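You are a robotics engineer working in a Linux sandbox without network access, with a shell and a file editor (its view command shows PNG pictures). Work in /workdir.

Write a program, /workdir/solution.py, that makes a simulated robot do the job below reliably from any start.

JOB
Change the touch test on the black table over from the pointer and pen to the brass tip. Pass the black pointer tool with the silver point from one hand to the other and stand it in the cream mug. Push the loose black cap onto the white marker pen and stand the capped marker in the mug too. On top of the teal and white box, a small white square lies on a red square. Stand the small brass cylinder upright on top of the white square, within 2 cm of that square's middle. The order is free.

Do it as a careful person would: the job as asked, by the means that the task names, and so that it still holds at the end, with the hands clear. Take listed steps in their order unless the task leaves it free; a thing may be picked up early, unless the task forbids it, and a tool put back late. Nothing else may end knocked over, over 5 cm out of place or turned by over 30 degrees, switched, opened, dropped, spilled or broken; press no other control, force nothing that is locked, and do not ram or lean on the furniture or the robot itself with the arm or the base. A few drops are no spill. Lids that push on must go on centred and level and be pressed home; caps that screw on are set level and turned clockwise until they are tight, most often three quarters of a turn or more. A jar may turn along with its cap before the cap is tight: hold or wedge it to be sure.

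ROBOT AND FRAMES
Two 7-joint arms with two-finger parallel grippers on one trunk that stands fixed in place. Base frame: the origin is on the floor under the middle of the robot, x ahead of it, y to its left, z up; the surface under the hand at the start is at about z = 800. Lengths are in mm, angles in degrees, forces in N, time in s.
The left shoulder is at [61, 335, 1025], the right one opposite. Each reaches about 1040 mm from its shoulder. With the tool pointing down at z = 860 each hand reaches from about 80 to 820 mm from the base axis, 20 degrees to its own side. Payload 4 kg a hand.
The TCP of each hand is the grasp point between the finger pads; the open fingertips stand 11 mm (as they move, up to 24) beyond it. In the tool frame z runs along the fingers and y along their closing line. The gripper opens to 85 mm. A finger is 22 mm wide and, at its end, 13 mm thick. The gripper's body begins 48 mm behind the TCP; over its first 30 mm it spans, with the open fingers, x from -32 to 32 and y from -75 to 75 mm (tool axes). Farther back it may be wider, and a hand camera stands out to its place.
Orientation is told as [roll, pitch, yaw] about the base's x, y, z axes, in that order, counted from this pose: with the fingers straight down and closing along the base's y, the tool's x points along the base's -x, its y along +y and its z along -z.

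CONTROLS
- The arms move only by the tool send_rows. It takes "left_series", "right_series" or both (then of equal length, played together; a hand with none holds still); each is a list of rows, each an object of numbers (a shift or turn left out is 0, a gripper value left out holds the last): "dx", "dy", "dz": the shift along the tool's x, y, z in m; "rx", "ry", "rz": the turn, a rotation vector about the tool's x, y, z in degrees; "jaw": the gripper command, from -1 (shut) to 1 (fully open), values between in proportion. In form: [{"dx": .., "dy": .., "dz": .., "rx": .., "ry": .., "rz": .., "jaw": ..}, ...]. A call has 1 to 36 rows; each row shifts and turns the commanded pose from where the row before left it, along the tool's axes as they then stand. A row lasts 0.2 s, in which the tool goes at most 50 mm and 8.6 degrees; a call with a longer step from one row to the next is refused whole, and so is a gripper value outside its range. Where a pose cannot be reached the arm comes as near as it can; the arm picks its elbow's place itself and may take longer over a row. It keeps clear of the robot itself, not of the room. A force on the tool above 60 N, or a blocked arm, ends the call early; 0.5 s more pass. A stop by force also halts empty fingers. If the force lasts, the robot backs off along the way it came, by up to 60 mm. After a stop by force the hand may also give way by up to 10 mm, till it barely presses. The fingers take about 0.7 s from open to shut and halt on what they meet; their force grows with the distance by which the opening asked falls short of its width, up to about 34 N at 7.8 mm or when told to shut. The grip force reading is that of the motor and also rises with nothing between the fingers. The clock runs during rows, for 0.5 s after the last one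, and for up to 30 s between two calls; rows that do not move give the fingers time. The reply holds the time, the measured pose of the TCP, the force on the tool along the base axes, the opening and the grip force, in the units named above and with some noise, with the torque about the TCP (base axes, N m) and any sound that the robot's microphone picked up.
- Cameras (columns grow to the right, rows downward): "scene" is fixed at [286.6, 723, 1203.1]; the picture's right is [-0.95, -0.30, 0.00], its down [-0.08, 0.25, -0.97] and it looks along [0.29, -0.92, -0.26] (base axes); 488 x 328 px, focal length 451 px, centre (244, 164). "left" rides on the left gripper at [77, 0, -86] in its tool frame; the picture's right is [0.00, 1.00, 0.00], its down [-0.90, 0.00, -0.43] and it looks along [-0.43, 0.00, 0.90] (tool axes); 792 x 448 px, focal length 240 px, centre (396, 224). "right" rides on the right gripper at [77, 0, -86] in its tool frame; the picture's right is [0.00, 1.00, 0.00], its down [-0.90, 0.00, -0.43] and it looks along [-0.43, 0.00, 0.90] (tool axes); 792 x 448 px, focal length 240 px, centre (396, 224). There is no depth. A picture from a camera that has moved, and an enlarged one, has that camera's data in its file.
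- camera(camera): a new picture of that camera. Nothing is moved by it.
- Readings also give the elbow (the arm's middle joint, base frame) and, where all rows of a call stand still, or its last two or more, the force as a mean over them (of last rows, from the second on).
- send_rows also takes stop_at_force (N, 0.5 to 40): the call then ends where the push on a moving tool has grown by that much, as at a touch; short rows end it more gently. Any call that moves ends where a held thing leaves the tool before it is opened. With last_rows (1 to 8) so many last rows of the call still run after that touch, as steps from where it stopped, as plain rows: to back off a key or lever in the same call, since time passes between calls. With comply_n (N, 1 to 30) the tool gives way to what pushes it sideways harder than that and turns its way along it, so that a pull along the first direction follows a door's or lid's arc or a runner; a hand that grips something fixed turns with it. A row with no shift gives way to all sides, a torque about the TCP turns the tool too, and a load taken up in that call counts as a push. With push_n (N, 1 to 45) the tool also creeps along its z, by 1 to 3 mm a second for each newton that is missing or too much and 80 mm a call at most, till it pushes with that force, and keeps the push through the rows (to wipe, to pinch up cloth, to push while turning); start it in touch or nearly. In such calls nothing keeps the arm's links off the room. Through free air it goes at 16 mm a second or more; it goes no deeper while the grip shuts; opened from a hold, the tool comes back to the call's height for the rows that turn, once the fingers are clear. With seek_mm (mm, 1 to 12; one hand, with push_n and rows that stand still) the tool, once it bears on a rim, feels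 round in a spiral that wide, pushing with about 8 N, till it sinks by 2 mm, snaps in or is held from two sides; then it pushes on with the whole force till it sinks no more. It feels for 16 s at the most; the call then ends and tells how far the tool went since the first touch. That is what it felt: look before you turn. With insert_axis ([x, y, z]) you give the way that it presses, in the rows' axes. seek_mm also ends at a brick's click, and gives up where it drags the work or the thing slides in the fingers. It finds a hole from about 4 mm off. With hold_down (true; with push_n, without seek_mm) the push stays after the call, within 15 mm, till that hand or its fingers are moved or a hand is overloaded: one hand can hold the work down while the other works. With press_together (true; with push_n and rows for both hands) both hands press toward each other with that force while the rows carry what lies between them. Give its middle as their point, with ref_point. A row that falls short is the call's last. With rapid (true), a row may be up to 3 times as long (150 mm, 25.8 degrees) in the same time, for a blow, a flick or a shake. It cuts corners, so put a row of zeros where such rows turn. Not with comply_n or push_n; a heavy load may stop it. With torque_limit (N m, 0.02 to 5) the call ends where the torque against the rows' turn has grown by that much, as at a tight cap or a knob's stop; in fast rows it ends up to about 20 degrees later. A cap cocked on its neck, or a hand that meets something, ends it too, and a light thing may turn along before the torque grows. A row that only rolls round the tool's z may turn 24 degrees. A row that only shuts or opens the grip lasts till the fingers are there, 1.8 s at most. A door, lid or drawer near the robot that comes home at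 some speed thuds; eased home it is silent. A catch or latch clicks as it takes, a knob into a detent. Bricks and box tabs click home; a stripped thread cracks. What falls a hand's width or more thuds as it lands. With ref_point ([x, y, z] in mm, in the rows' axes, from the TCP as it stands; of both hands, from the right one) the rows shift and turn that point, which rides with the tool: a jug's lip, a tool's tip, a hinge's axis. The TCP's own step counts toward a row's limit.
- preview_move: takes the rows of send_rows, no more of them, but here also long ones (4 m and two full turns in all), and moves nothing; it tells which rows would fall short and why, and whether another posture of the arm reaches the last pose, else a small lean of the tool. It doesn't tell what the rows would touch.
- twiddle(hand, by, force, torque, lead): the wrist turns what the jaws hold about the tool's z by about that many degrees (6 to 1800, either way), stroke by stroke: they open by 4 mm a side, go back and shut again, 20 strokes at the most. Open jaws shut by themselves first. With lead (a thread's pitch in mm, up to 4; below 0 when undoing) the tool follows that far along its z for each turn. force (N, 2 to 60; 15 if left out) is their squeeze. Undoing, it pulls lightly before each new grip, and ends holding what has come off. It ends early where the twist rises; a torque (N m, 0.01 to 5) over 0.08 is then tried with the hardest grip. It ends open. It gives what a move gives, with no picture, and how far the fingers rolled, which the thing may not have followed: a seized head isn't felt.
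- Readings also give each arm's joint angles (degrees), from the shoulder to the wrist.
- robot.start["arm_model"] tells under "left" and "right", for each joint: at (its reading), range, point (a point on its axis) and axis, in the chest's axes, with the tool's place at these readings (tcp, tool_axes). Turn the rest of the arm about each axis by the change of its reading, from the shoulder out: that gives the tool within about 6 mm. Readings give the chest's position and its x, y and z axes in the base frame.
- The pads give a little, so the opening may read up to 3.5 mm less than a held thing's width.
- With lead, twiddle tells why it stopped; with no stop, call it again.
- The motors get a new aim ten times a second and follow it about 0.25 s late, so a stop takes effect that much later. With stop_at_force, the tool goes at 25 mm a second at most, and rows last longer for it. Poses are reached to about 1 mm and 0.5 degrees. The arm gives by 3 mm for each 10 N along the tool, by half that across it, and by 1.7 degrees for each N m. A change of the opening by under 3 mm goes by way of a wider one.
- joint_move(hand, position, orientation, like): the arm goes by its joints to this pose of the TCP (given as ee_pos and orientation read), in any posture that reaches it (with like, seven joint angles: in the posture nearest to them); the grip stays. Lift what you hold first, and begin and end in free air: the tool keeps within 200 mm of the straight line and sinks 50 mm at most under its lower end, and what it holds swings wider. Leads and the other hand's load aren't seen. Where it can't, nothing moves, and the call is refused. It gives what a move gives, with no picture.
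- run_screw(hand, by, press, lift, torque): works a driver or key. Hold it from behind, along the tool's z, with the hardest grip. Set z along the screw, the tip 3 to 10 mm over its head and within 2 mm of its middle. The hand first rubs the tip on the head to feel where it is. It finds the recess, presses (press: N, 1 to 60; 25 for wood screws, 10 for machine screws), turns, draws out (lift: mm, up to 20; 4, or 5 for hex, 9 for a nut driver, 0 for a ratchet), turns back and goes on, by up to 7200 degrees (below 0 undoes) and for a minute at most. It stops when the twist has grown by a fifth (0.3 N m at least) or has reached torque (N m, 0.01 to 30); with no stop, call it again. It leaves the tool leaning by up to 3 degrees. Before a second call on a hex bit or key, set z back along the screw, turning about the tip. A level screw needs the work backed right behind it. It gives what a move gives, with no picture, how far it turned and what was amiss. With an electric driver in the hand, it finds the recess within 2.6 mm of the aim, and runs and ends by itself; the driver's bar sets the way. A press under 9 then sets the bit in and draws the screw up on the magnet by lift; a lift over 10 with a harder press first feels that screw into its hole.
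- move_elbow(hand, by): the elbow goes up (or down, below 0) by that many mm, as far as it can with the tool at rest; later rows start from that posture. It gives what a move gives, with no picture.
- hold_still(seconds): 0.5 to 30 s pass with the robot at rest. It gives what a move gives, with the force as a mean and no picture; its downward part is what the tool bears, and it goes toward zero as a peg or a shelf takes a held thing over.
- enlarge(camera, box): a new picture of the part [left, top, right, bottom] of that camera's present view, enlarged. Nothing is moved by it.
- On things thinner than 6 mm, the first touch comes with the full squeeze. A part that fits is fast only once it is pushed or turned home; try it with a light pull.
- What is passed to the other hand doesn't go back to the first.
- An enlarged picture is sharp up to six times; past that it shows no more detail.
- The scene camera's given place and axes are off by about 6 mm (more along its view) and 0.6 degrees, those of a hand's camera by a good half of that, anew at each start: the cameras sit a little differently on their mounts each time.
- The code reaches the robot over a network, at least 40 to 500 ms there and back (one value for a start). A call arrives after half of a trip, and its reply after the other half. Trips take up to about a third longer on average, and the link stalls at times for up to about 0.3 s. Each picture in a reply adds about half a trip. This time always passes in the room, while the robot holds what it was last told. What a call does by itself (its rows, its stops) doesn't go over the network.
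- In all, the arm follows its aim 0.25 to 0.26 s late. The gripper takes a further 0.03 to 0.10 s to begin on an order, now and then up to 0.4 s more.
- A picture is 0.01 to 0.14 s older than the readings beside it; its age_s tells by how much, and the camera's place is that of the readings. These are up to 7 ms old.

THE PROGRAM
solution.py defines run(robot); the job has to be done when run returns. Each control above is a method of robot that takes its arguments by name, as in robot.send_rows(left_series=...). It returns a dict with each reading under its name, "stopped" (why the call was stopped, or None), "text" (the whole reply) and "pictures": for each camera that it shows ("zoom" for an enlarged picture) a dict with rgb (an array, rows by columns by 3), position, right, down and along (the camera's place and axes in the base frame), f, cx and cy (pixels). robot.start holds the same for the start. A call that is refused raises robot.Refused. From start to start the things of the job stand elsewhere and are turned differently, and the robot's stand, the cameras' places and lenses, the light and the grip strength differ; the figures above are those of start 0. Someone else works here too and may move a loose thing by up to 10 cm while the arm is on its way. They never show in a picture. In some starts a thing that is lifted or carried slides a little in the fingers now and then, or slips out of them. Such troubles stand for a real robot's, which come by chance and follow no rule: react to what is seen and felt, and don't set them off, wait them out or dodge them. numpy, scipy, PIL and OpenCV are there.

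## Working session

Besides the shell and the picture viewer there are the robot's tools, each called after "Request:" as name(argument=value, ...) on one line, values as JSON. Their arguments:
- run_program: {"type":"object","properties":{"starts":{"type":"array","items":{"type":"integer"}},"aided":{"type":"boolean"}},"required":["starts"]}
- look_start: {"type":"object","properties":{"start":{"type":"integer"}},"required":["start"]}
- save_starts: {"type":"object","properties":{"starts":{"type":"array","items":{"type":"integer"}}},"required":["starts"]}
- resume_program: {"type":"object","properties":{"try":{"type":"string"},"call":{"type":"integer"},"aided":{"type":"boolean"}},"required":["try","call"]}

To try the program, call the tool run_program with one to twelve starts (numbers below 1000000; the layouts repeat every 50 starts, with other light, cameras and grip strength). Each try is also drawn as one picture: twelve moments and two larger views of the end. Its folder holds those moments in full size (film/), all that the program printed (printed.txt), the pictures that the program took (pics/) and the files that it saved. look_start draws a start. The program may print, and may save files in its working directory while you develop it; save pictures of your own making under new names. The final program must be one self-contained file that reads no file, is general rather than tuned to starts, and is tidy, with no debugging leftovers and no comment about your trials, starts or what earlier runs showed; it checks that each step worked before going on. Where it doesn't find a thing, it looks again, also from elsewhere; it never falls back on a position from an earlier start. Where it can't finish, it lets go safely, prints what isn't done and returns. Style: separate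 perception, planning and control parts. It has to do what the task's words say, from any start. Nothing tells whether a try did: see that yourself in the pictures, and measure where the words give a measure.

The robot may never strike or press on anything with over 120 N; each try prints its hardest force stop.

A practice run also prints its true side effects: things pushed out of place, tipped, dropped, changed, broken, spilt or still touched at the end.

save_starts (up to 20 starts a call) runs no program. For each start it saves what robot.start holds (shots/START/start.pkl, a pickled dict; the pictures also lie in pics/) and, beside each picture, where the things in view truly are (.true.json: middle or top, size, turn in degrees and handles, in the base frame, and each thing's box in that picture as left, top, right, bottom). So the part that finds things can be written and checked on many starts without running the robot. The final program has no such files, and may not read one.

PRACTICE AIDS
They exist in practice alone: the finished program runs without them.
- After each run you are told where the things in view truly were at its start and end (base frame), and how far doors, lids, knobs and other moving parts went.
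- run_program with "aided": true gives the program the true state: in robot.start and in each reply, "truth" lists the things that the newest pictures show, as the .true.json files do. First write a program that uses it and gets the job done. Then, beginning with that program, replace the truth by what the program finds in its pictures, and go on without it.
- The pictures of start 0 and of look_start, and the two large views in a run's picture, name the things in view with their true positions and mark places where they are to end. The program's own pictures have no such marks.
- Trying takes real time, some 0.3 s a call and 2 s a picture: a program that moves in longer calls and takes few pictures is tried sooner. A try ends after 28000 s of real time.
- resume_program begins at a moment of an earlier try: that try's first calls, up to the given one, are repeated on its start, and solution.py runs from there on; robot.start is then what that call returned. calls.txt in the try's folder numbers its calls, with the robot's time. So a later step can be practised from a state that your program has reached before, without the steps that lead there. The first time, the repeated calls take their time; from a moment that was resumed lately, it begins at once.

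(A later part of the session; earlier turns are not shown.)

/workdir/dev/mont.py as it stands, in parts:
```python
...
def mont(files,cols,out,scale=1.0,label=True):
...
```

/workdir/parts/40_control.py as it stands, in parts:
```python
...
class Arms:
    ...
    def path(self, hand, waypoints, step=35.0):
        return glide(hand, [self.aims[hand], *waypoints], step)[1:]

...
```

Request:
run_program(starts=[190,121,122,123,124,125,126,127,128,129,130,131])

```text
start 190: the program ran to its end; ended at 309 s after 192 calls; force stops 0; side effects: none; picture: runs/043_start190/film.png
truly, at the start (base frame, mm): black pointer tool middle [953.0, 9.0, 811.0], turned 24.0 degrees; mug middle [725.0, -245.0, 847.0], turned -39.0 degrees; white marker pen middle [572.0, -36.0, 808.0], turned -2.0 degrees; brass test cylinder middle [527.0, 54.0, 820.0], turned -21.0 degrees; white square middle [640.0, 290.0, 894.0], turned 0.0 degrees; black marker cap middle [449.0, -80.0, 821.0], turned 0.0 degrees; lamp head middle [648.0, 385.0, 1375.0], turned to 0.0 degrees (shut -25.0, open 25.0); red test square middle [640.0, 290.0, 886.0], turned 0.0 degrees
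truly, at the end (base frame, mm): black pointer tool middle [703.0, -220.0, 865.0], turned -51.0 degrees; mug middle [725.0, -245.0, 847.0], turned -39.0 degrees; white marker pen middle [703.0, -246.0, 871.0], turned 33.0 degrees; brass test cylinder middle [640.0, 289.0, 917.0], turned -23.0 degrees; white square middle [640.0, 290.0, 894.0], turned 0.0 degrees; red test square middle [640.0, 290.0, 886.0], turned 0.0 degrees; teal and white box middle [653.0, 317.0, 840.0], turned -1.0 degrees; black marker cap middle [702.0, -246.0, 928.0], turned 31.0 degrees; lamp swivel foot middle [658.0, 528.0, 890.0], turned to 0.0 degrees (shut -60.0, open 60.0); lower lamp arm middle [598.0, 613.0, 1084.0], turned to 0.0 degrees (shut -20.0, open 20.0); camera lead middle [828.0, 289.0, 1028.0]
truly, parts that move: lamp head turns from -25 (shut) to 25 (open) degrees: 0 at the start, 0 to 0 on the way, 0 at the end; lamp swivel foot turns from -60 (shut) to 60 (open) degrees: 0 at the start, 0 to 0 on the way, 0 at the end; lower lamp arm turns from -20 (shut) to 20 (open) degrees: 0 at the start, 0 to 0 on the way, 0 at the end; upper lamp arm turns from -25 (shut) to 25 (open) degrees: 0 at the start, 0 to 0 on the way, 0 at the end; blue camera button slides from 0 (shut) to 4 (open) mm: -0 at the start, -0 to -0 on the way, -0 at the end
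Done.

start 121: the program ran to its end; ended at 376 s after 190 calls; force stops 0; side effects: none; picture: runs/043_start121/film.png
truly, at the start (base frame, mm): black pointer tool middle [837.0, 11.0, 811.0], turned 107.0 degrees; mug middle [552.0, -328.0, 847.0], turned -80.0 degrees; white marker pen middle [572.0, -136.0, 808.0], turned -2.0 degrees; brass test cylinder middle [417.0, -21.0, 820.0], turned -116.0 degrees; white square middle [640.0, 190.0, 894.0], turned 0.0 degrees; red test square middle [640.0, 190.0, 886.0], turned 0.0 degrees; lamp head middle [648.0, 285.0, 1375.0], turned to 0.0 degrees (shut -25.0, open 25.0); teal and white box middle [653.0, 217.0, 840.0], turned -1.0 degrees; black marker cap middle [449.0, -180.0, 821.0], turned 0.0 degrees; lower lamp arm middle [598.0, 513.0, 1084.0], turned to 0.0 degrees (shut -20.0, open 20.0); upper lamp arm middle [593.0, 519.0, 1245.0], turned to 0.0 degrees (shut -25.0, open 25.0); camera lead middle [828.0, 189.0, 1028.0]; lamp swivel foot middle [658.0, 428.0, 890.0], turned to 0.0 degrees (shut -60.0, open 60.0)
truly, at the end (base frame, mm): black pointer tool middle [549.0, -294.0, 866.0], turned -98.0 degrees; mug middle [552.0, -328.0, 847.0], turned -80.0 degrees; white marker pen middle [540.0, -331.0, 872.0], turned 15.0 degrees; brass test cylinder middle [638.0, 187.0, 917.0], turned -116.0 degrees; white square middle [641.0, 190.0, 894.0], turned 0.0 degrees; black marker cap middle [534.0, -338.0, 928.0], turned -7.0 degrees; red test square middle [640.0, 190.0, 886.0], turned 0.0 degrees; teal and white box middle [653.0, 217.0, 840.0], turned -1.0 degrees; lamp swivel foot middle [658.0, 428.0, 890.0], turned to 0.0 degrees (shut -60.0, open 60.0);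 lower lamp arm middle [598.0, 513.0, 1084.0], turned to 0.0 degrees (shut -20.0, open 20.0); upper lamp arm middle [593.0, 519.0, 1245.0], turned to 0.0 degrees (shut -25.0, open 25.0); camera lead middle [828.0, 189.0, 1028.0]
truly, parts that move: lamp head turns from -25 (shut) to 25 (open) degrees: 0 at the start, 0 to 0 on the way, 0 at the end; lower lamp arm turns from -20 (shut) to 20 (open) degrees: 0 at the start, 0 to 0 on the way, 0 at the end; upper lamp arm turns from -25 (shut) to 25 (open) degrees: 0 at the start, 0 to 0 on the way, 0 at the end; lamp swivel foot turns from -60 (shut) to 60 (open) degrees: 0 at the start, 0 to 0 on the way, 0 at the end
Done.

start 122: the program ran to its end; ended at 308 s after 196 calls; force stops 0; side effects: none; picture: runs/043_start122/film.png
truly, at the start (base frame, mm): black pointer tool middle [675.0, 7.0, 811.0], turned 18.0 degrees; mug middle [696.0, -170.0, 847.0], turned 158.0 degrees; white marker pen middle [572.0, -86.0, 808.0], turned -2.0 degrees; brass test cylinder middle [775.0, 26.0, 820.0], turned 14.0 degrees; white square middle [640.0, 240.0, 894.0], turned 0.0 degrees; black marker cap middle [449.0, -130.0, 821.0], turned 0.0 degrees; red test square middle [640.0, 240.0, 886.0], turned 0.0 degrees; lamp head middle [648.0, 335.0, 1375.0], turned to 0.0 degrees (shut -25.0, open 25.0); teal and white box middle [653.0, 267.0, 840.0], turned -1.0 degrees
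truly, at the end (base frame, mm): black pointer tool middle [714.0, -180.0, 858.0], turned -43.0 degrees; mug middle [697.0, -170.0, 847.0], turned 157.0 degrees; white marker pen middle [725.0, -161.0, 871.0], turned 57.0 degrees; brass test cylinder middle [641.0, 242.0, 917.0], turned 21.0 degrees; white square middle [639.0, 240.0, 894.0], turned 0.0 degrees; red test square middle [640.0, 240.0, 886.0], turned 0.0 degrees; teal and white box middle [653.0, 267.0, 840.0], turned -1.0 degrees; lamp swivel foot middle [658.0, 478.0, 890.0], turned to 0.0 degrees (shut -60.0, open 60.0); black marker cap middle [724.0, -162.0, 928.0], turned 37.0 degrees; lower lamp arm middle [598.0, 563.0, 1084.0], turned to 0.0 degrees (shut -20.0, open 20.0); camera lead middle [828.0, 239.0, 1028.0]
truly, parts that move: lamp head turns from -25 (shut) to 25 (open) degrees: 0 at the start, 0 to 0 on the way, 0 at the end; lamp swivel foot turns from -60 (shut) to 60 (open) degrees: 0 at the start, 0 to 0 on the way, 0 at the end; lower lamp arm turns from -20 (shut) to 20 (open) degrees: 0 at the start, 0 to 0 on the way, 0 at the end; upper lamp arm turns from -25 (shut) to 25 (open) degrees: 0 at the start, 0 to 0 on the way, 0 at the end
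Trouble: the brass cylinder is no longer where it was
Done.

start 123: the program ran to its end; ended at 323 s after 200 calls; force stops 0; side effects: none; picture: runs/043_start123/film.png
truly, at the start (base frame, mm): black pointer tool middle [740.0, -9.0, 811.0], turned 27.0 degrees; mug middle [730.0, -209.0, 847.0], turned 20.0 degrees; white marker pen middle [622.0, -136.0, 808.0], turned -2.0 degrees; brass test cylinder middle [454.0, -147.0, 820.0], turned -177.0 degrees; white square middle [690.0, 190.0, 894.0], turned 0.0 degrees; black marker cap middle [499.0, -180.0, 821.0], turned 0.0 degrees; red test square middle [690.0, 190.0, 886.0], turned 0.0 degrees; lamp head middle [698.0, 285.0, 1375.0], turned to 0.0 degrees (shut -25.0, open 25.0); teal and white box middle [703.0, 217.0, 840.0], turned -1.0 degrees; lower lamp arm middle [648.0, 513.0, 1084.0], turned to 0.0 degrees (shut -20.0, open 20.0)
truly, at the end (base frame, mm): black pointer tool middle [701.0, -207.0, 865.0], turned -28.0 degrees; mug middle [730.0, -209.0, 847.0], turned 20.0 degrees; white marker pen middle [730.0, -205.0, 871.0], turned 49.0 degrees; brass test cylinder middle [689.0, 189.0, 917.0], turned -145.0 degrees; white square middle [690.0, 190.0, 894.0], turned 0.0 degrees; red test square middle [690.0, 190.0, 886.0], turned 0.0 degrees; teal and white box middle [703.0, 217.0, 840.0], turned -1.0 degrees; lamp swivel foot middle [708.0, 428.0, 890.0], turned to 0.0 degrees (shut -60.0, open 60.0); black marker cap middle [729.0, -205.0, 928.0], turned 28.0 degrees; lower lamp arm middle [648.0, 513.0, 1084.0], turned to 0.0 degrees (shut -20.0, open 20.0); camera lead middle [878.0, 189.0, 1028.0]
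truly, parts that move: lamp head turns from -25 (shut) to 25 (open) degrees: 0 at the start, 0 to 0 on the way, 0 at the end; lower lamp arm turns from -20 (shut) to 20 (open) degrees: 0 at the start, 0 to 0 on the way, 0 at the end; lamp swivel foot turns from -60 (shut) to 60 (open) degrees: 0 at the start, 0 to 0 on the way, 0 at the end; upper lamp arm turns from -25 (shut) to 25 (open) degrees: 0 at the start, 0 to 0 on the way, 0 at the end
Done.

start 124: the program ran to its end; ended at 390 s after 208 calls; force stops 0; side effects: none; picture: runs/043_start124/film.png
truly, at the start (base frame, mm): black pointer tool middle [909.0, -28.0, 811.0], turned 89.0 degrees; mug middle [712.0, -180.0, 847.0], turned -119.0 degrees; white marker pen middle [572.0, -136.0, 808.0], turned -2.0 degrees; brass test cylinder middle [683.0, -40.0, 820.0], turned -154.0 degrees; white square middle [640.0, 190.0, 894.0], turned 0.0 degrees; red test square middle [640.0, 190.0, 886.0], turned 0.0 degrees; teal and white box middle [653.0, 217.0, 840.0], turned -1.0 degrees; lamp head middle [648.0, 285.0, 1375.0], turned to 0.0 degrees (shut -25.0, open 25.0); black marker cap middle [449.0, -180.0, 821.0], turned 0.0 degrees; camera lead middle [828.0, 189.0, 1028.0]; lower lamp arm middle [598.0, 513.0, 1084.0], turned to 0.0 degrees (shut -20.0, open 20.0); lamp swivel foot middle [658.0, 428.0, 890.0], turned to 0.0 degrees (shut -60.0, open 60.0); upper lamp arm middle [593.0, 519.0, 1245.0], turned to 0.0 degrees (shut -25.0, open 25.0)
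truly, at the end (base frame, mm): black pointer tool middle [708.0, -155.0, 865.0], turned -30.0 degrees; mug middle [712.0, -180.0, 847.0], turned -119.0 degrees; white marker pen middle [733.0, -158.0, 871.0], turned 132.0 degrees; brass test cylinder middle [640.0, 190.0, 917.0], turned -143.0 degrees; white square middle [640.0, 190.0, 894.0], turned 0.0 degrees; red test square middle [640.0, 190.0, 886.0], turned 0.0 degrees; teal and white box middle [653.0, 217.0, 840.0], turned -1.0 degrees; lamp swivel foot middle [658.0, 428.0, 890.0], turned to 0.0 degrees (shut -60.0, open 60.0); lower lamp arm middle [598.0, 513.0, 1084.0], turned to 0.0 degrees (shut -20.0, open 20.0); black marker cap middle [732.0, -159.0, 928.0], turned 25.0 degrees; camera lead middle [828.0, 189.0, 1028.0]; upper lamp arm middle [593.0, 519.0, 1245.0], turned to 0.0 degrees (shut -25.0, open 25.0)
truly, parts that move: lamp head turns from -25 (shut) to 25 (open) degrees: 0 at the start, 0 to 0 on the way, 0 at the end; lower lamp arm turns from -20 (shut) to 20 (open) degrees: 0 at the start, 0 to 0 on the way, 0 at the end; lamp swivel foot turns from -60 (shut) to 60 (open) degrees: 0 at the start, 0 to 0 on the way, 0 at the end; upper lamp arm turns from -25 (shut) to 25 (open) degrees: 0 at the start, 0 to 0 on the way, 0 at the end
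Trouble: the fingers did not close properly on the marker
Done.

start 125: the program ran to its end; ended at 385 s after 197 calls; force stops 0; side effects: none; picture: runs/043_start125/film.png
truly, at the start (base frame, mm): black pointer tool middle [708.0, -72.0, 811.0], turned -48.0 degrees; mug middle [620.0, -242.0, 847.0], turned 90.0 degrees; white marker pen middle [572.0, -86.0, 808.0], turned -2.0 degrees; brass test cylinder middle [793.0, 70.0, 820.0], turned -33.0 degrees; white square middle [640.0, 240.0, 894.0], turned 0.0 degrees; black marker cap middle [449.0, -130.0, 821.0], turned 0.0 degrees; red test square middle [640.0, 240.0, 886.0], turned 0.0 degrees
truly, at the end (base frame, mm): black pointer tool middle [609.0, -249.0, 865.0], turned -49.0 degrees; mug middle [620.0, -242.0, 847.0], turned 90.0 degrees; white marker pen middle [640.0, -245.0, 871.0], turned 32.0 degrees; brass test cylinder middle [640.0, 240.0, 917.0], turned -35.0 degrees; white square middle [640.0, 240.0, 894.0], turned 0.0 degrees; black marker cap middle [639.0, -245.0, 928.0], turned -3.0 degrees; red test square middle [640.0, 240.0, 886.0], turned 0.0 degrees; teal and white box middle [653.0, 267.0, 840.0], turned -1.0 degrees; lamp swivel foot middle [658.0, 478.0, 890.0], turned to 0.0 degrees (shut -60.0, open 60.0); lower lamp arm middle [598.0, 563.0, 1084.0], turned to 0.0 degrees (shut -20.0, open 20.0); camera lead middle [828.0, 239.0, 1028.0]
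truly, parts that move: lamp swivel foot turns from -60 (shut) to 60 (open) degrees: 0 at the start, 0 to 0 on the way, 0 at the end; lower lamp arm turns from -20 (shut) to 20 (open) degrees: 0 at the start, 0 to 0 on the way, 0 at the end; lamp head turns from -25 (shut) to 25 (open) degrees: 0 at the start, 0 to 0 on the way, 0 at the end; upper lamp arm turns from -25 (shut) to 25 (open) degrees: 0 at the start, 0 to 0 on the way, 0 at the end
Done.

start 126: the program ran to its end; ended at 370 s after 213 calls; force stops 0; side effects: none; picture: runs/043_start126/film.png
truly, at the start (base frame, mm): black pointer tool middle [912.0, -45.0, 811.0], turned -158.0 degrees; mug middle [711.0, -204.0, 847.0], turned -20.0 degrees; white marker pen middle [572.0, -136.0, 808.0], turned -2.0 degrees; brass test cylinder middle [494.0, 38.0, 820.0], turned -108.0 degrees; white square middle [640.0, 190.0, 894.0], turned 0.0 degrees; black marker cap middle [449.0, -180.0, 821.0], turned 0.0 degrees; lamp head middle [648.0, 285.0, 1375.0], turned to 0.0 degrees (shut -25.0, open 25.0); red test square middle [640.0, 190.0, 886.0], turned 0.0 degrees; teal and white box middle [653.0, 217.0, 840.0], turned -1.0 degrees
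truly, at the end (base frame, mm): black pointer tool middle [709.0, -205.0, 865.0], turned 143.0 degrees; mug middle [711.0, -204.0, 847.0], turned -20.0 degrees; white marker pen middle [683.0, -189.0, 871.0], turned 98.0 degrees; brass test cylinder middle [642.0, 190.0, 917.0], turned -111.0 degrees; white square middle [640.0, 190.0, 894.0], turned 0.0 degrees; red test square middle [640.0, 190.0, 886.0], turned 0.0 degrees; teal and white box middle [653.0, 217.0, 840.0], turned -1.0 degrees; lamp swivel foot middle [658.0, 428.0, 890.0], turned to 0.0 degrees (shut -60.0, open 60.0); black marker cap middle [682.0, -189.0, 928.0], turned 23.0 degrees; lower lamp arm middle [598.0, 513.0, 1084.0], turned to 0.0 degrees (shut -20.0, open 20.0); camera lead middle [828.0, 189.0, 1028.0]; upper lamp arm middle [593.0, 519.0, 1245.0], turned to 0.0 degrees (shut -25.0, open 25.0)
truly, parts that move: lamp head turns from -25 (shut) to 25 (open) degrees: 0 at the start, 0 to 0 on the way, 0 at the end; lamp swivel foot turns from -60 (shut) to 60 (open) degrees: 0 at the start, 0 to 0 on the way, 0 at the end; lower lamp arm turns from -20 (shut) to 20 (open) degrees: 0 at the start, 0 to 0 on the way, 0 at the end; upper lamp arm turns from -25 (shut) to 25 (open) degrees: 0 at the start, 0 to 0 on the way, 0 at the end
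Trouble: the left hand did not get through: stopped in row 16 (left hand): the held thing left the tool; the commanded pose is now the measured one
Done.

start 127: the program ran to its end; ended at 389 s after 188 calls; force stops 0; side effects: none; picture: runs/043_start127/film.png
truly, at the start (base frame, mm): black pointer tool middle [826.0, 69.0, 811.0], turned -114.0 degrees; mug middle [675.0, -118.0, 847.0], turned 122.0 degrees; white marker pen middle [572.0, -86.0, 808.0], turned -2.0 degrees; brass test cylinder middle [775.0, -122.0, 820.0], turned 143.0 degrees; white square middle [640.0, 240.0, 894.0], turned 0.0 degrees; black marker cap middle [449.0, -130.0, 821.0], turned 0.0 degrees; red test square middle [640.0, 240.0, 886.0], turned 0.0 degrees; lamp head middle [648.0, 335.0, 1375.0], turned to 0.0 degrees (shut -25.0, open 25.0); teal and white box middle [653.0, 267.0, 840.0], turned -1.0 degrees; camera lead middle [828.0, 239.0, 1028.0]; lower lamp arm middle [598.0, 563.0, 1084.0], turned to 0.0 degrees (shut -20.0, open 20.0); upper lamp arm middle [593.0, 569.0, 1245.0], turned to 0.0 degrees (shut -25.0, open 25.0)
truly, at the end (base frame, mm): black pointer tool middle [668.0, -127.0, 865.0], turned -39.0 degrees; mug middle [675.0, -118.0, 847.0], turned 122.0 degrees; white marker pen middle [697.0, -122.0, 871.0], turned 42.0 degrees; brass test cylinder middle [640.0, 241.0, 917.0], turned 172.0 degrees; white square middle [640.0, 241.0, 894.0], turned 0.0 degrees; red test square middle [640.0, 240.0, 886.0], turned 0.0 degrees; teal and white box middle [653.0, 267.0, 840.0], turned -1.0 degrees; lamp swivel foot middle [658.0, 478.0, 890.0], turned to 0.0 degrees (shut -60.0, open 60.0); black marker cap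 middle [696.0, -122.0, 928.0], turned 9.0 degrees; lower lamp arm middle [598.0, 563.0, 1084.0], turned to 0.0 degrees (shut -20.0, open 20.0); camera lead middle [828.0, 239.0, 1028.0]; upper lamp arm middle [593.0, 569.0, 1245.0], turned to 0.0 degrees (shut -25.0, open 25.0)
truly, parts that move: lamp head turns from -25 (shut) to 25 (open) degrees: 0 at the start, 0 to 0 on the way, 0 at the end; lower lamp arm turns from -20 (shut) to 20 (open) degrees: 0 at the start, 0 to 0 on the way, 0 at the end; upper lamp arm turns from -25 (shut) to 25 (open) degrees: 0 at the start, 0 to 0 on the way, 0 at the end; lamp swivel foot turns from -60 (shut) to 60 (open) degrees: 0 at the start, 0 to 0 on the way, 0 at the end
Done.

start 128: the program ran to its end; ended at 330 s after 205 calls; force stops 0; side effects: none; picture: runs/043_start128/film.png
truly, at the start (base frame, mm): black pointer tool middle [902.0, -16.0, 811.0], turned -170.0 degrees; mug middle [789.0, -231.0, 847.0], turned -172.0 degrees; white marker pen middle [622.0, -86.0, 808.0], turned -2.0 degrees; brass test cylinder middle [517.0, -19.0, 820.0], turned 96.0 degrees; white square middle [690.0, 240.0, 894.0], turned 0.0 degrees; red test square middle [690.0, 240.0, 886.0], turned 0.0 degrees; black marker cap middle [499.0, -130.0, 821.0], turned 0.0 degrees; teal and white box middle [703.0, 267.0, 840.0], turned -1.0 degrees; lamp head middle [698.0, 335.0, 1375.0], turned to 0.0 degrees (shut -25.0, open 25.0)
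truly, at the end (base frame, mm): black pointer tool middle [792.0, -222.0, 865.0], turned -42.0 degrees; mug middle [789.0, -231.0, 847.0], turned -172.0 degrees; white marker pen middle [817.0, -215.0, 872.0], turned 52.0 degrees; brass test cylinder middle [690.0, 240.0, 917.0], turned 109.0 degrees; white square middle [690.0, 240.0, 894.0], turned 0.0 degrees; red test square middle [690.0, 240.0, 886.0], turned 0.0 degrees; teal and white box middle [703.0, 267.0, 840.0], turned -1.0 degrees; lamp swivel foot middle [708.0, 478.0, 890.0], turned to 0.0 degrees (shut -60.0, open 60.0); lower lamp arm middle [648.0, 563.0, 1084.0], turned to 0.0 degrees (shut -20.0, open 20.0); black marker cap middle [817.0, -216.0, 929.0], turned 48.0 degrees; camera lead middle [878.0, 239.0, 1028.0]
truly, parts that move: lamp head turns from -25 (shut) to 25 (open) degrees: 0 at the start, 0 to 0 on the way, 0 at the end; lamp swivel foot turns from -60 (shut) to 60 (open) degrees: 0 at the start, 0 to 0 on the way, 0 at the end; lower lamp arm turns from -20 (shut) to 20 (open) degrees: 0 at the start, 0 to 0 on the way, 0 at the end; upper lamp arm turns from -25 (shut) to 25 (open) degrees: 0 at the start, 0 to 0 on the way, 0 at the end
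Trouble: the fingers did not close properly on the brass cylinder
Done.

start 129: the program ran to its end; ended at 361 s after 195 calls; force stops 0; side effects: none; picture: runs/043_start129/film.png
truly, at the start (base frame, mm): black pointer tool middle [627.0, -57.0, 811.0], turned 82.0 degrees; mug middle [747.0, -227.0, 847.0], turned -6.0 degrees; white marker pen middle [572.0, -136.0, 808.0], turned -2.0 degrees; brass test cylinder middle [516.0, -176.0, 820.0], turned -26.0 degrees; white square middle [640.0, 190.0, 894.0], turned 0.0 degrees; black marker cap middle [449.0, -180.0, 821.0], turned 0.0 degrees; lamp head middle [648.0, 285.0, 1375.0], turned to 0.0 degrees (shut -25.0, open 25.0); red test square middle [640.0, 190.0, 886.0], turned 0.0 degrees
truly, at the end (base frame, mm): black pointer tool middle [717.0, -215.0, 865.0], turned -22.0 degrees; mug middle [747.0, -227.0, 847.0], turned -6.0 degrees; white marker pen middle [743.0, -215.0, 872.0], turned 38.0 degrees; brass test cylinder middle [640.0, 191.0, 917.0], turned -26.0 degrees; white square middle [640.0, 190.0, 894.0], turned 0.0 degrees; red test square middle [640.0, 190.0, 886.0], turned 0.0 degrees; teal and white box middle [653.0, 217.0, 840.0], turned -1.0 degrees; lamp swivel foot middle [658.0, 428.0, 890.0], turned to 0.0 degrees (shut -60.0, open 60.0); lower lamp arm middle [598.0, 513.0, 1084.0], turned to 0.0 degrees (shut -20.0, open 20.0); black marker cap middle [742.0, -216.0, 929.0], turned 15.0 degrees; camera lead middle [828.0, 189.0, 1028.0]
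truly, parts that move: lamp head turns from -25 (shut) to 25 (open) degrees: 0 at the start, 0 to 0 on the way, 0 at the end; lamp swivel foot turns from -60 (shut) to 60 (open) degrees: 0 at the start, 0 to 0 on the way, 0 at the end; lower lamp arm turns from -20 (shut) to 20 (open) degrees: 0 at the start, 0 to 0 on the way, 0 at the end; upper lamp arm turns from -25 (shut) to 25 (open) degrees: 0 at the start, 0 to 0 on the way, 0 at the end
Done.

start 130: the program ran to its end; ended at 357 s after 213 calls; force stops 0; side effects: none; picture: runs/043_start130/film.png
truly, at the start (base frame, mm): black pointer tool middle [482.0, 29.0, 811.0], turned 9.0 degrees; mug middle [659.0, -256.0, 847.0], turned -164.0 degrees; white marker pen middle [572.0, -86.0, 808.0], turned -2.0 degrees; brass test cylinder middle [646.0, -111.0, 820.0], turned -103.0 degrees; white square middle [640.0, 240.0, 894.0], turned 0.0 degrees; red test square middle [640.0, 240.0, 886.0], turned 0.0 degrees; teal and white box middle [653.0, 267.0, 840.0], turned -1.0 degrees; black marker cap middle [449.0, -130.0, 821.0], turned 0.0 degrees; lamp head middle [648.0, 335.0, 1375.0], turned to 0.0 degrees (shut -25.0, open 25.0); camera lead middle [828.0, 239.0, 1028.0]; lamp swivel foot middle [658.0, 478.0, 890.0], turned to 0.0 degrees (shut -60.0, open 60.0)
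truly, at the end (base frame, mm): black pointer tool middle [659.0, -244.0, 866.0], turned 8.0 degrees; mug middle [659.0, -256.0, 847.0], turned -164.0 degrees; white marker pen middle [684.0, -230.0, 871.0], turned 60.0 degrees; brass test cylinder middle [639.0, 239.0, 917.0], turned -94.0 degrees; white square middle [641.0, 240.0, 894.0], turned 0.0 degrees; red test square middle [640.0, 240.0, 886.0], turned 0.0 degrees; teal and white box middle [653.0, 267.0, 840.0], turned -1.0 degrees; black marker cap middle [687.0, -220.0, 927.0], turned 38.0 degrees; lamp swivel foot middle [658.0, 478.0, 890.0], turned to 0.0 degrees (shut -60.0, open 60.0); lower lamp arm middle [598.0, 563.0, 1084.0], turned to 0.0 degrees (shut -20.0, open 20.0); camera lead middle [828.0, 239.0, 1028.0]
truly, parts that move: lamp head turns from -25 (shut) to 25 (open) degrees: 0 at the start, 0 to 0 on the way, 0 at the end; lamp swivel foot turns from -60 (shut) to 60 (open) degrees: 0 at the start, 0 to 0 on the way, 0 at the end; lower lamp arm turns from -20 (shut) to 20 (open) degrees: 0 at the start, 0 to 0 on the way, 0 at the end; upper lamp arm turns from -25 (shut) to 25 (open) degrees: 0 at the start, 0 to 0 on the way, 0 at the end
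Done.

start 131: the program ran to its end; ended at 326 s after 207 calls; force stops 0; side effects: none; picture: runs/043_start131/film.png
truly, at the start (base frame, mm): black pointer tool middle [688.0, -3.0, 811.0], turned -55.0 degrees; mug middle [526.0, -243.0, 847.0], turned -103.0 degrees; white marker pen middle [572.0, -86.0, 808.0], turned -2.0 degrees; brass test cylinder middle [490.0, 163.0, 820.0], turned 178.0 degrees; white square middle [640.0, 240.0, 894.0], turned 0.0 degrees; red test square middle [640.0, 240.0, 886.0], turned 0.0 degrees; teal and white box middle [653.0, 267.0, 840.0], turned -1.0 degrees; black marker cap middle [449.0, -130.0, 821.0], turned 0.0 degrees; lamp head middle [648.0, 335.0, 1375.0], turned to 0.0 degrees (shut -25.0, open 25.0); camera lead middle [828.0, 239.0, 1028.0]
truly, at the end (base frame, mm): black pointer tool middle [547.0, -222.0, 866.0], turned -159.0 degrees; mug middle [526.0, -243.0, 847.0], turned -103.0 degrees; white marker pen middle [512.0, -218.0, 871.0], turned 42.0 degrees; brass test cylinder middle [641.0, 238.0, 917.0], turned -175.0 degrees; white square middle [640.0, 240.0, 894.0], turned 0.0 degrees; black marker cap middle [497.0, -211.0, 925.0], turned 8.0 degrees; red test square middle [640.0, 240.0, 886.0], turned 0.0 degrees; teal and white box middle [653.0, 267.0, 840.0], turned -1.0 degrees; lamp swivel foot middle [658.0, 478.0, 890.0], turned to 0.0 degrees (shut -60.0, open 60.0); lower lamp arm middle [598.0, 563.0, 1084.0], turned to 0.0 degrees (shut -20.0, open 20.0); camera lead middle [828.0, 239.0, 1028.0]; upper lamp arm middle [593.0, 569.0, 1245.0], turned to 0.0 degrees (shut -25.0, open 25.0)
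truly, parts that move: lamp head turns from -25 (shut) to 25 (open) degrees: 0 at the start, 0 to 0 on the way, 0 at the end; lamp swivel foot turns from -60 (shut) to 60 (open) degrees: 0 at the start, 0 to 0 on the way, 0 at the end; lower lamp arm turns from -20 (shut) to 20 (open) degrees: 0 at the start, 0 to 0 on the way, 0 at the end; upper lamp arm turns from -25 (shut) to 25 (open) degrees: 0 at the start, 0 to 0 on the way, 0 at the end
Trouble: the brass cylinder slipped out of the fingers
Done.
```

View /workdir/runs/043_start122/film.png

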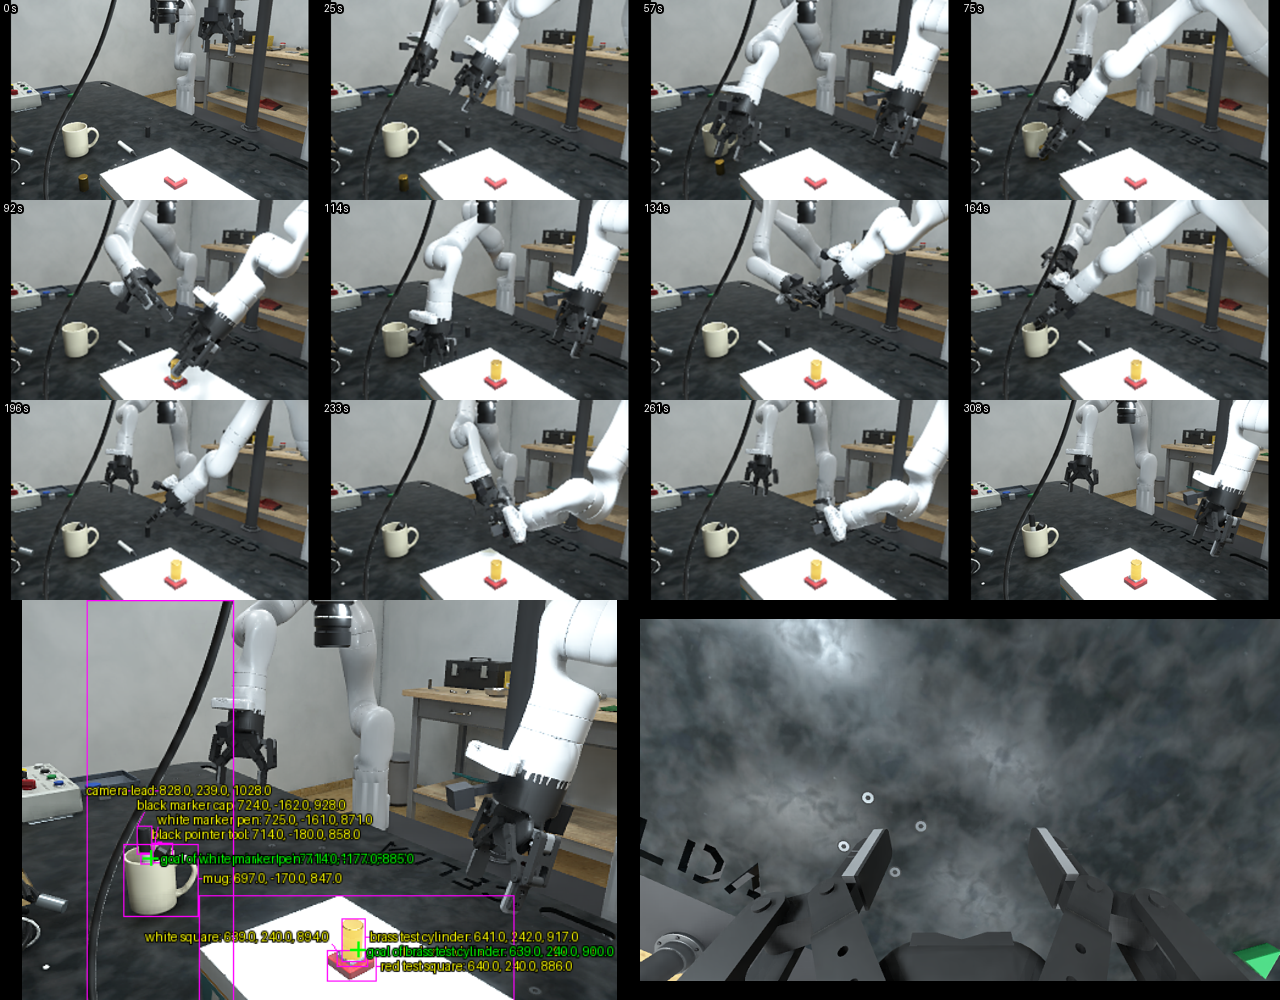

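```bash
cd /workdir && ls runs/043_start122/film runs/043_start122/pics | tail -40 | tr '\n' ' '; cat dev/mont.py
```

```text
151_right.json 151_right.png 160_left.json 160_left.png 161_right.json 161_right.png 162_zoom.json 162_zoom.png 163_zoom.json 163_zoom.png 164_zoom.json 164_zoom.png 165_zoom.json 165_zoom.png 193_left.json 193_left.png 194_right.json 194_right.png 195_zoom.json 195_zoom.png 196_zoom.json 196_zoom.png 197_zoom.json 197_zoom.png 198_zoom.json 198_zoom.png 204_right.json 204_right.png 212_right.json 212_right.png 213_zoom.json 213_zoom.png 216_right.json 216_right.png 217_zoom.json 217_zoom.png 222_left.json 222_left.png 223_zoom.json 223_zoom.png import sys,cv2,numpy as np
def mont(files,cols,out,scale=1.0,label=True):
    ims=[cv2.imread(f) if isinstance(f,str) else f for f in files]
    h=max(i.shape[0] for i in ims);w=max(i.shape[1] for i in ims)
    rows=(len(ims)+cols-1)//cols
    M=np.zeros((rows*h,cols*w,3),np.uint8)
    for k,i in enumerate(ims):
        r,c=divmod(k,cols);M[r*h:r*h+i.shape[0],c*w:c*w+i.shape[1]]=i
        if label and isinstance(files[k],str): cv2.putText(M,files[k][-28:],(c*w+3,r*h+14),0,0.45,(0,255,255),1)
    if scale!=1: M=cv2.resize(M,None,fx=scale,fy=scale,interpolation=cv2.INTER_AREA if scale<1 else cv2.INTER_CUBIC)
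    cv2.imwrite(out,M)
if __name__=='__main__':
    mont(sys.argv[4:],int(sys.argv[2]),sys.argv[1],float(sys.argv[3]))
```

```bash
cd /workdir && python3 - <<'EOF'
import glob,sys
sys.path.insert(0,'dev')
from mont import mont
fs=[]
for d in sorted(glob.glob('runs/043_start*')):
    z=sorted(glob.glob(d+'/pics/*_zoom.png'))
    fs.append(z[-2])
mont(fs,3,'/tmp/m.png',0.6)
EOF
```

```text
(no output)
```

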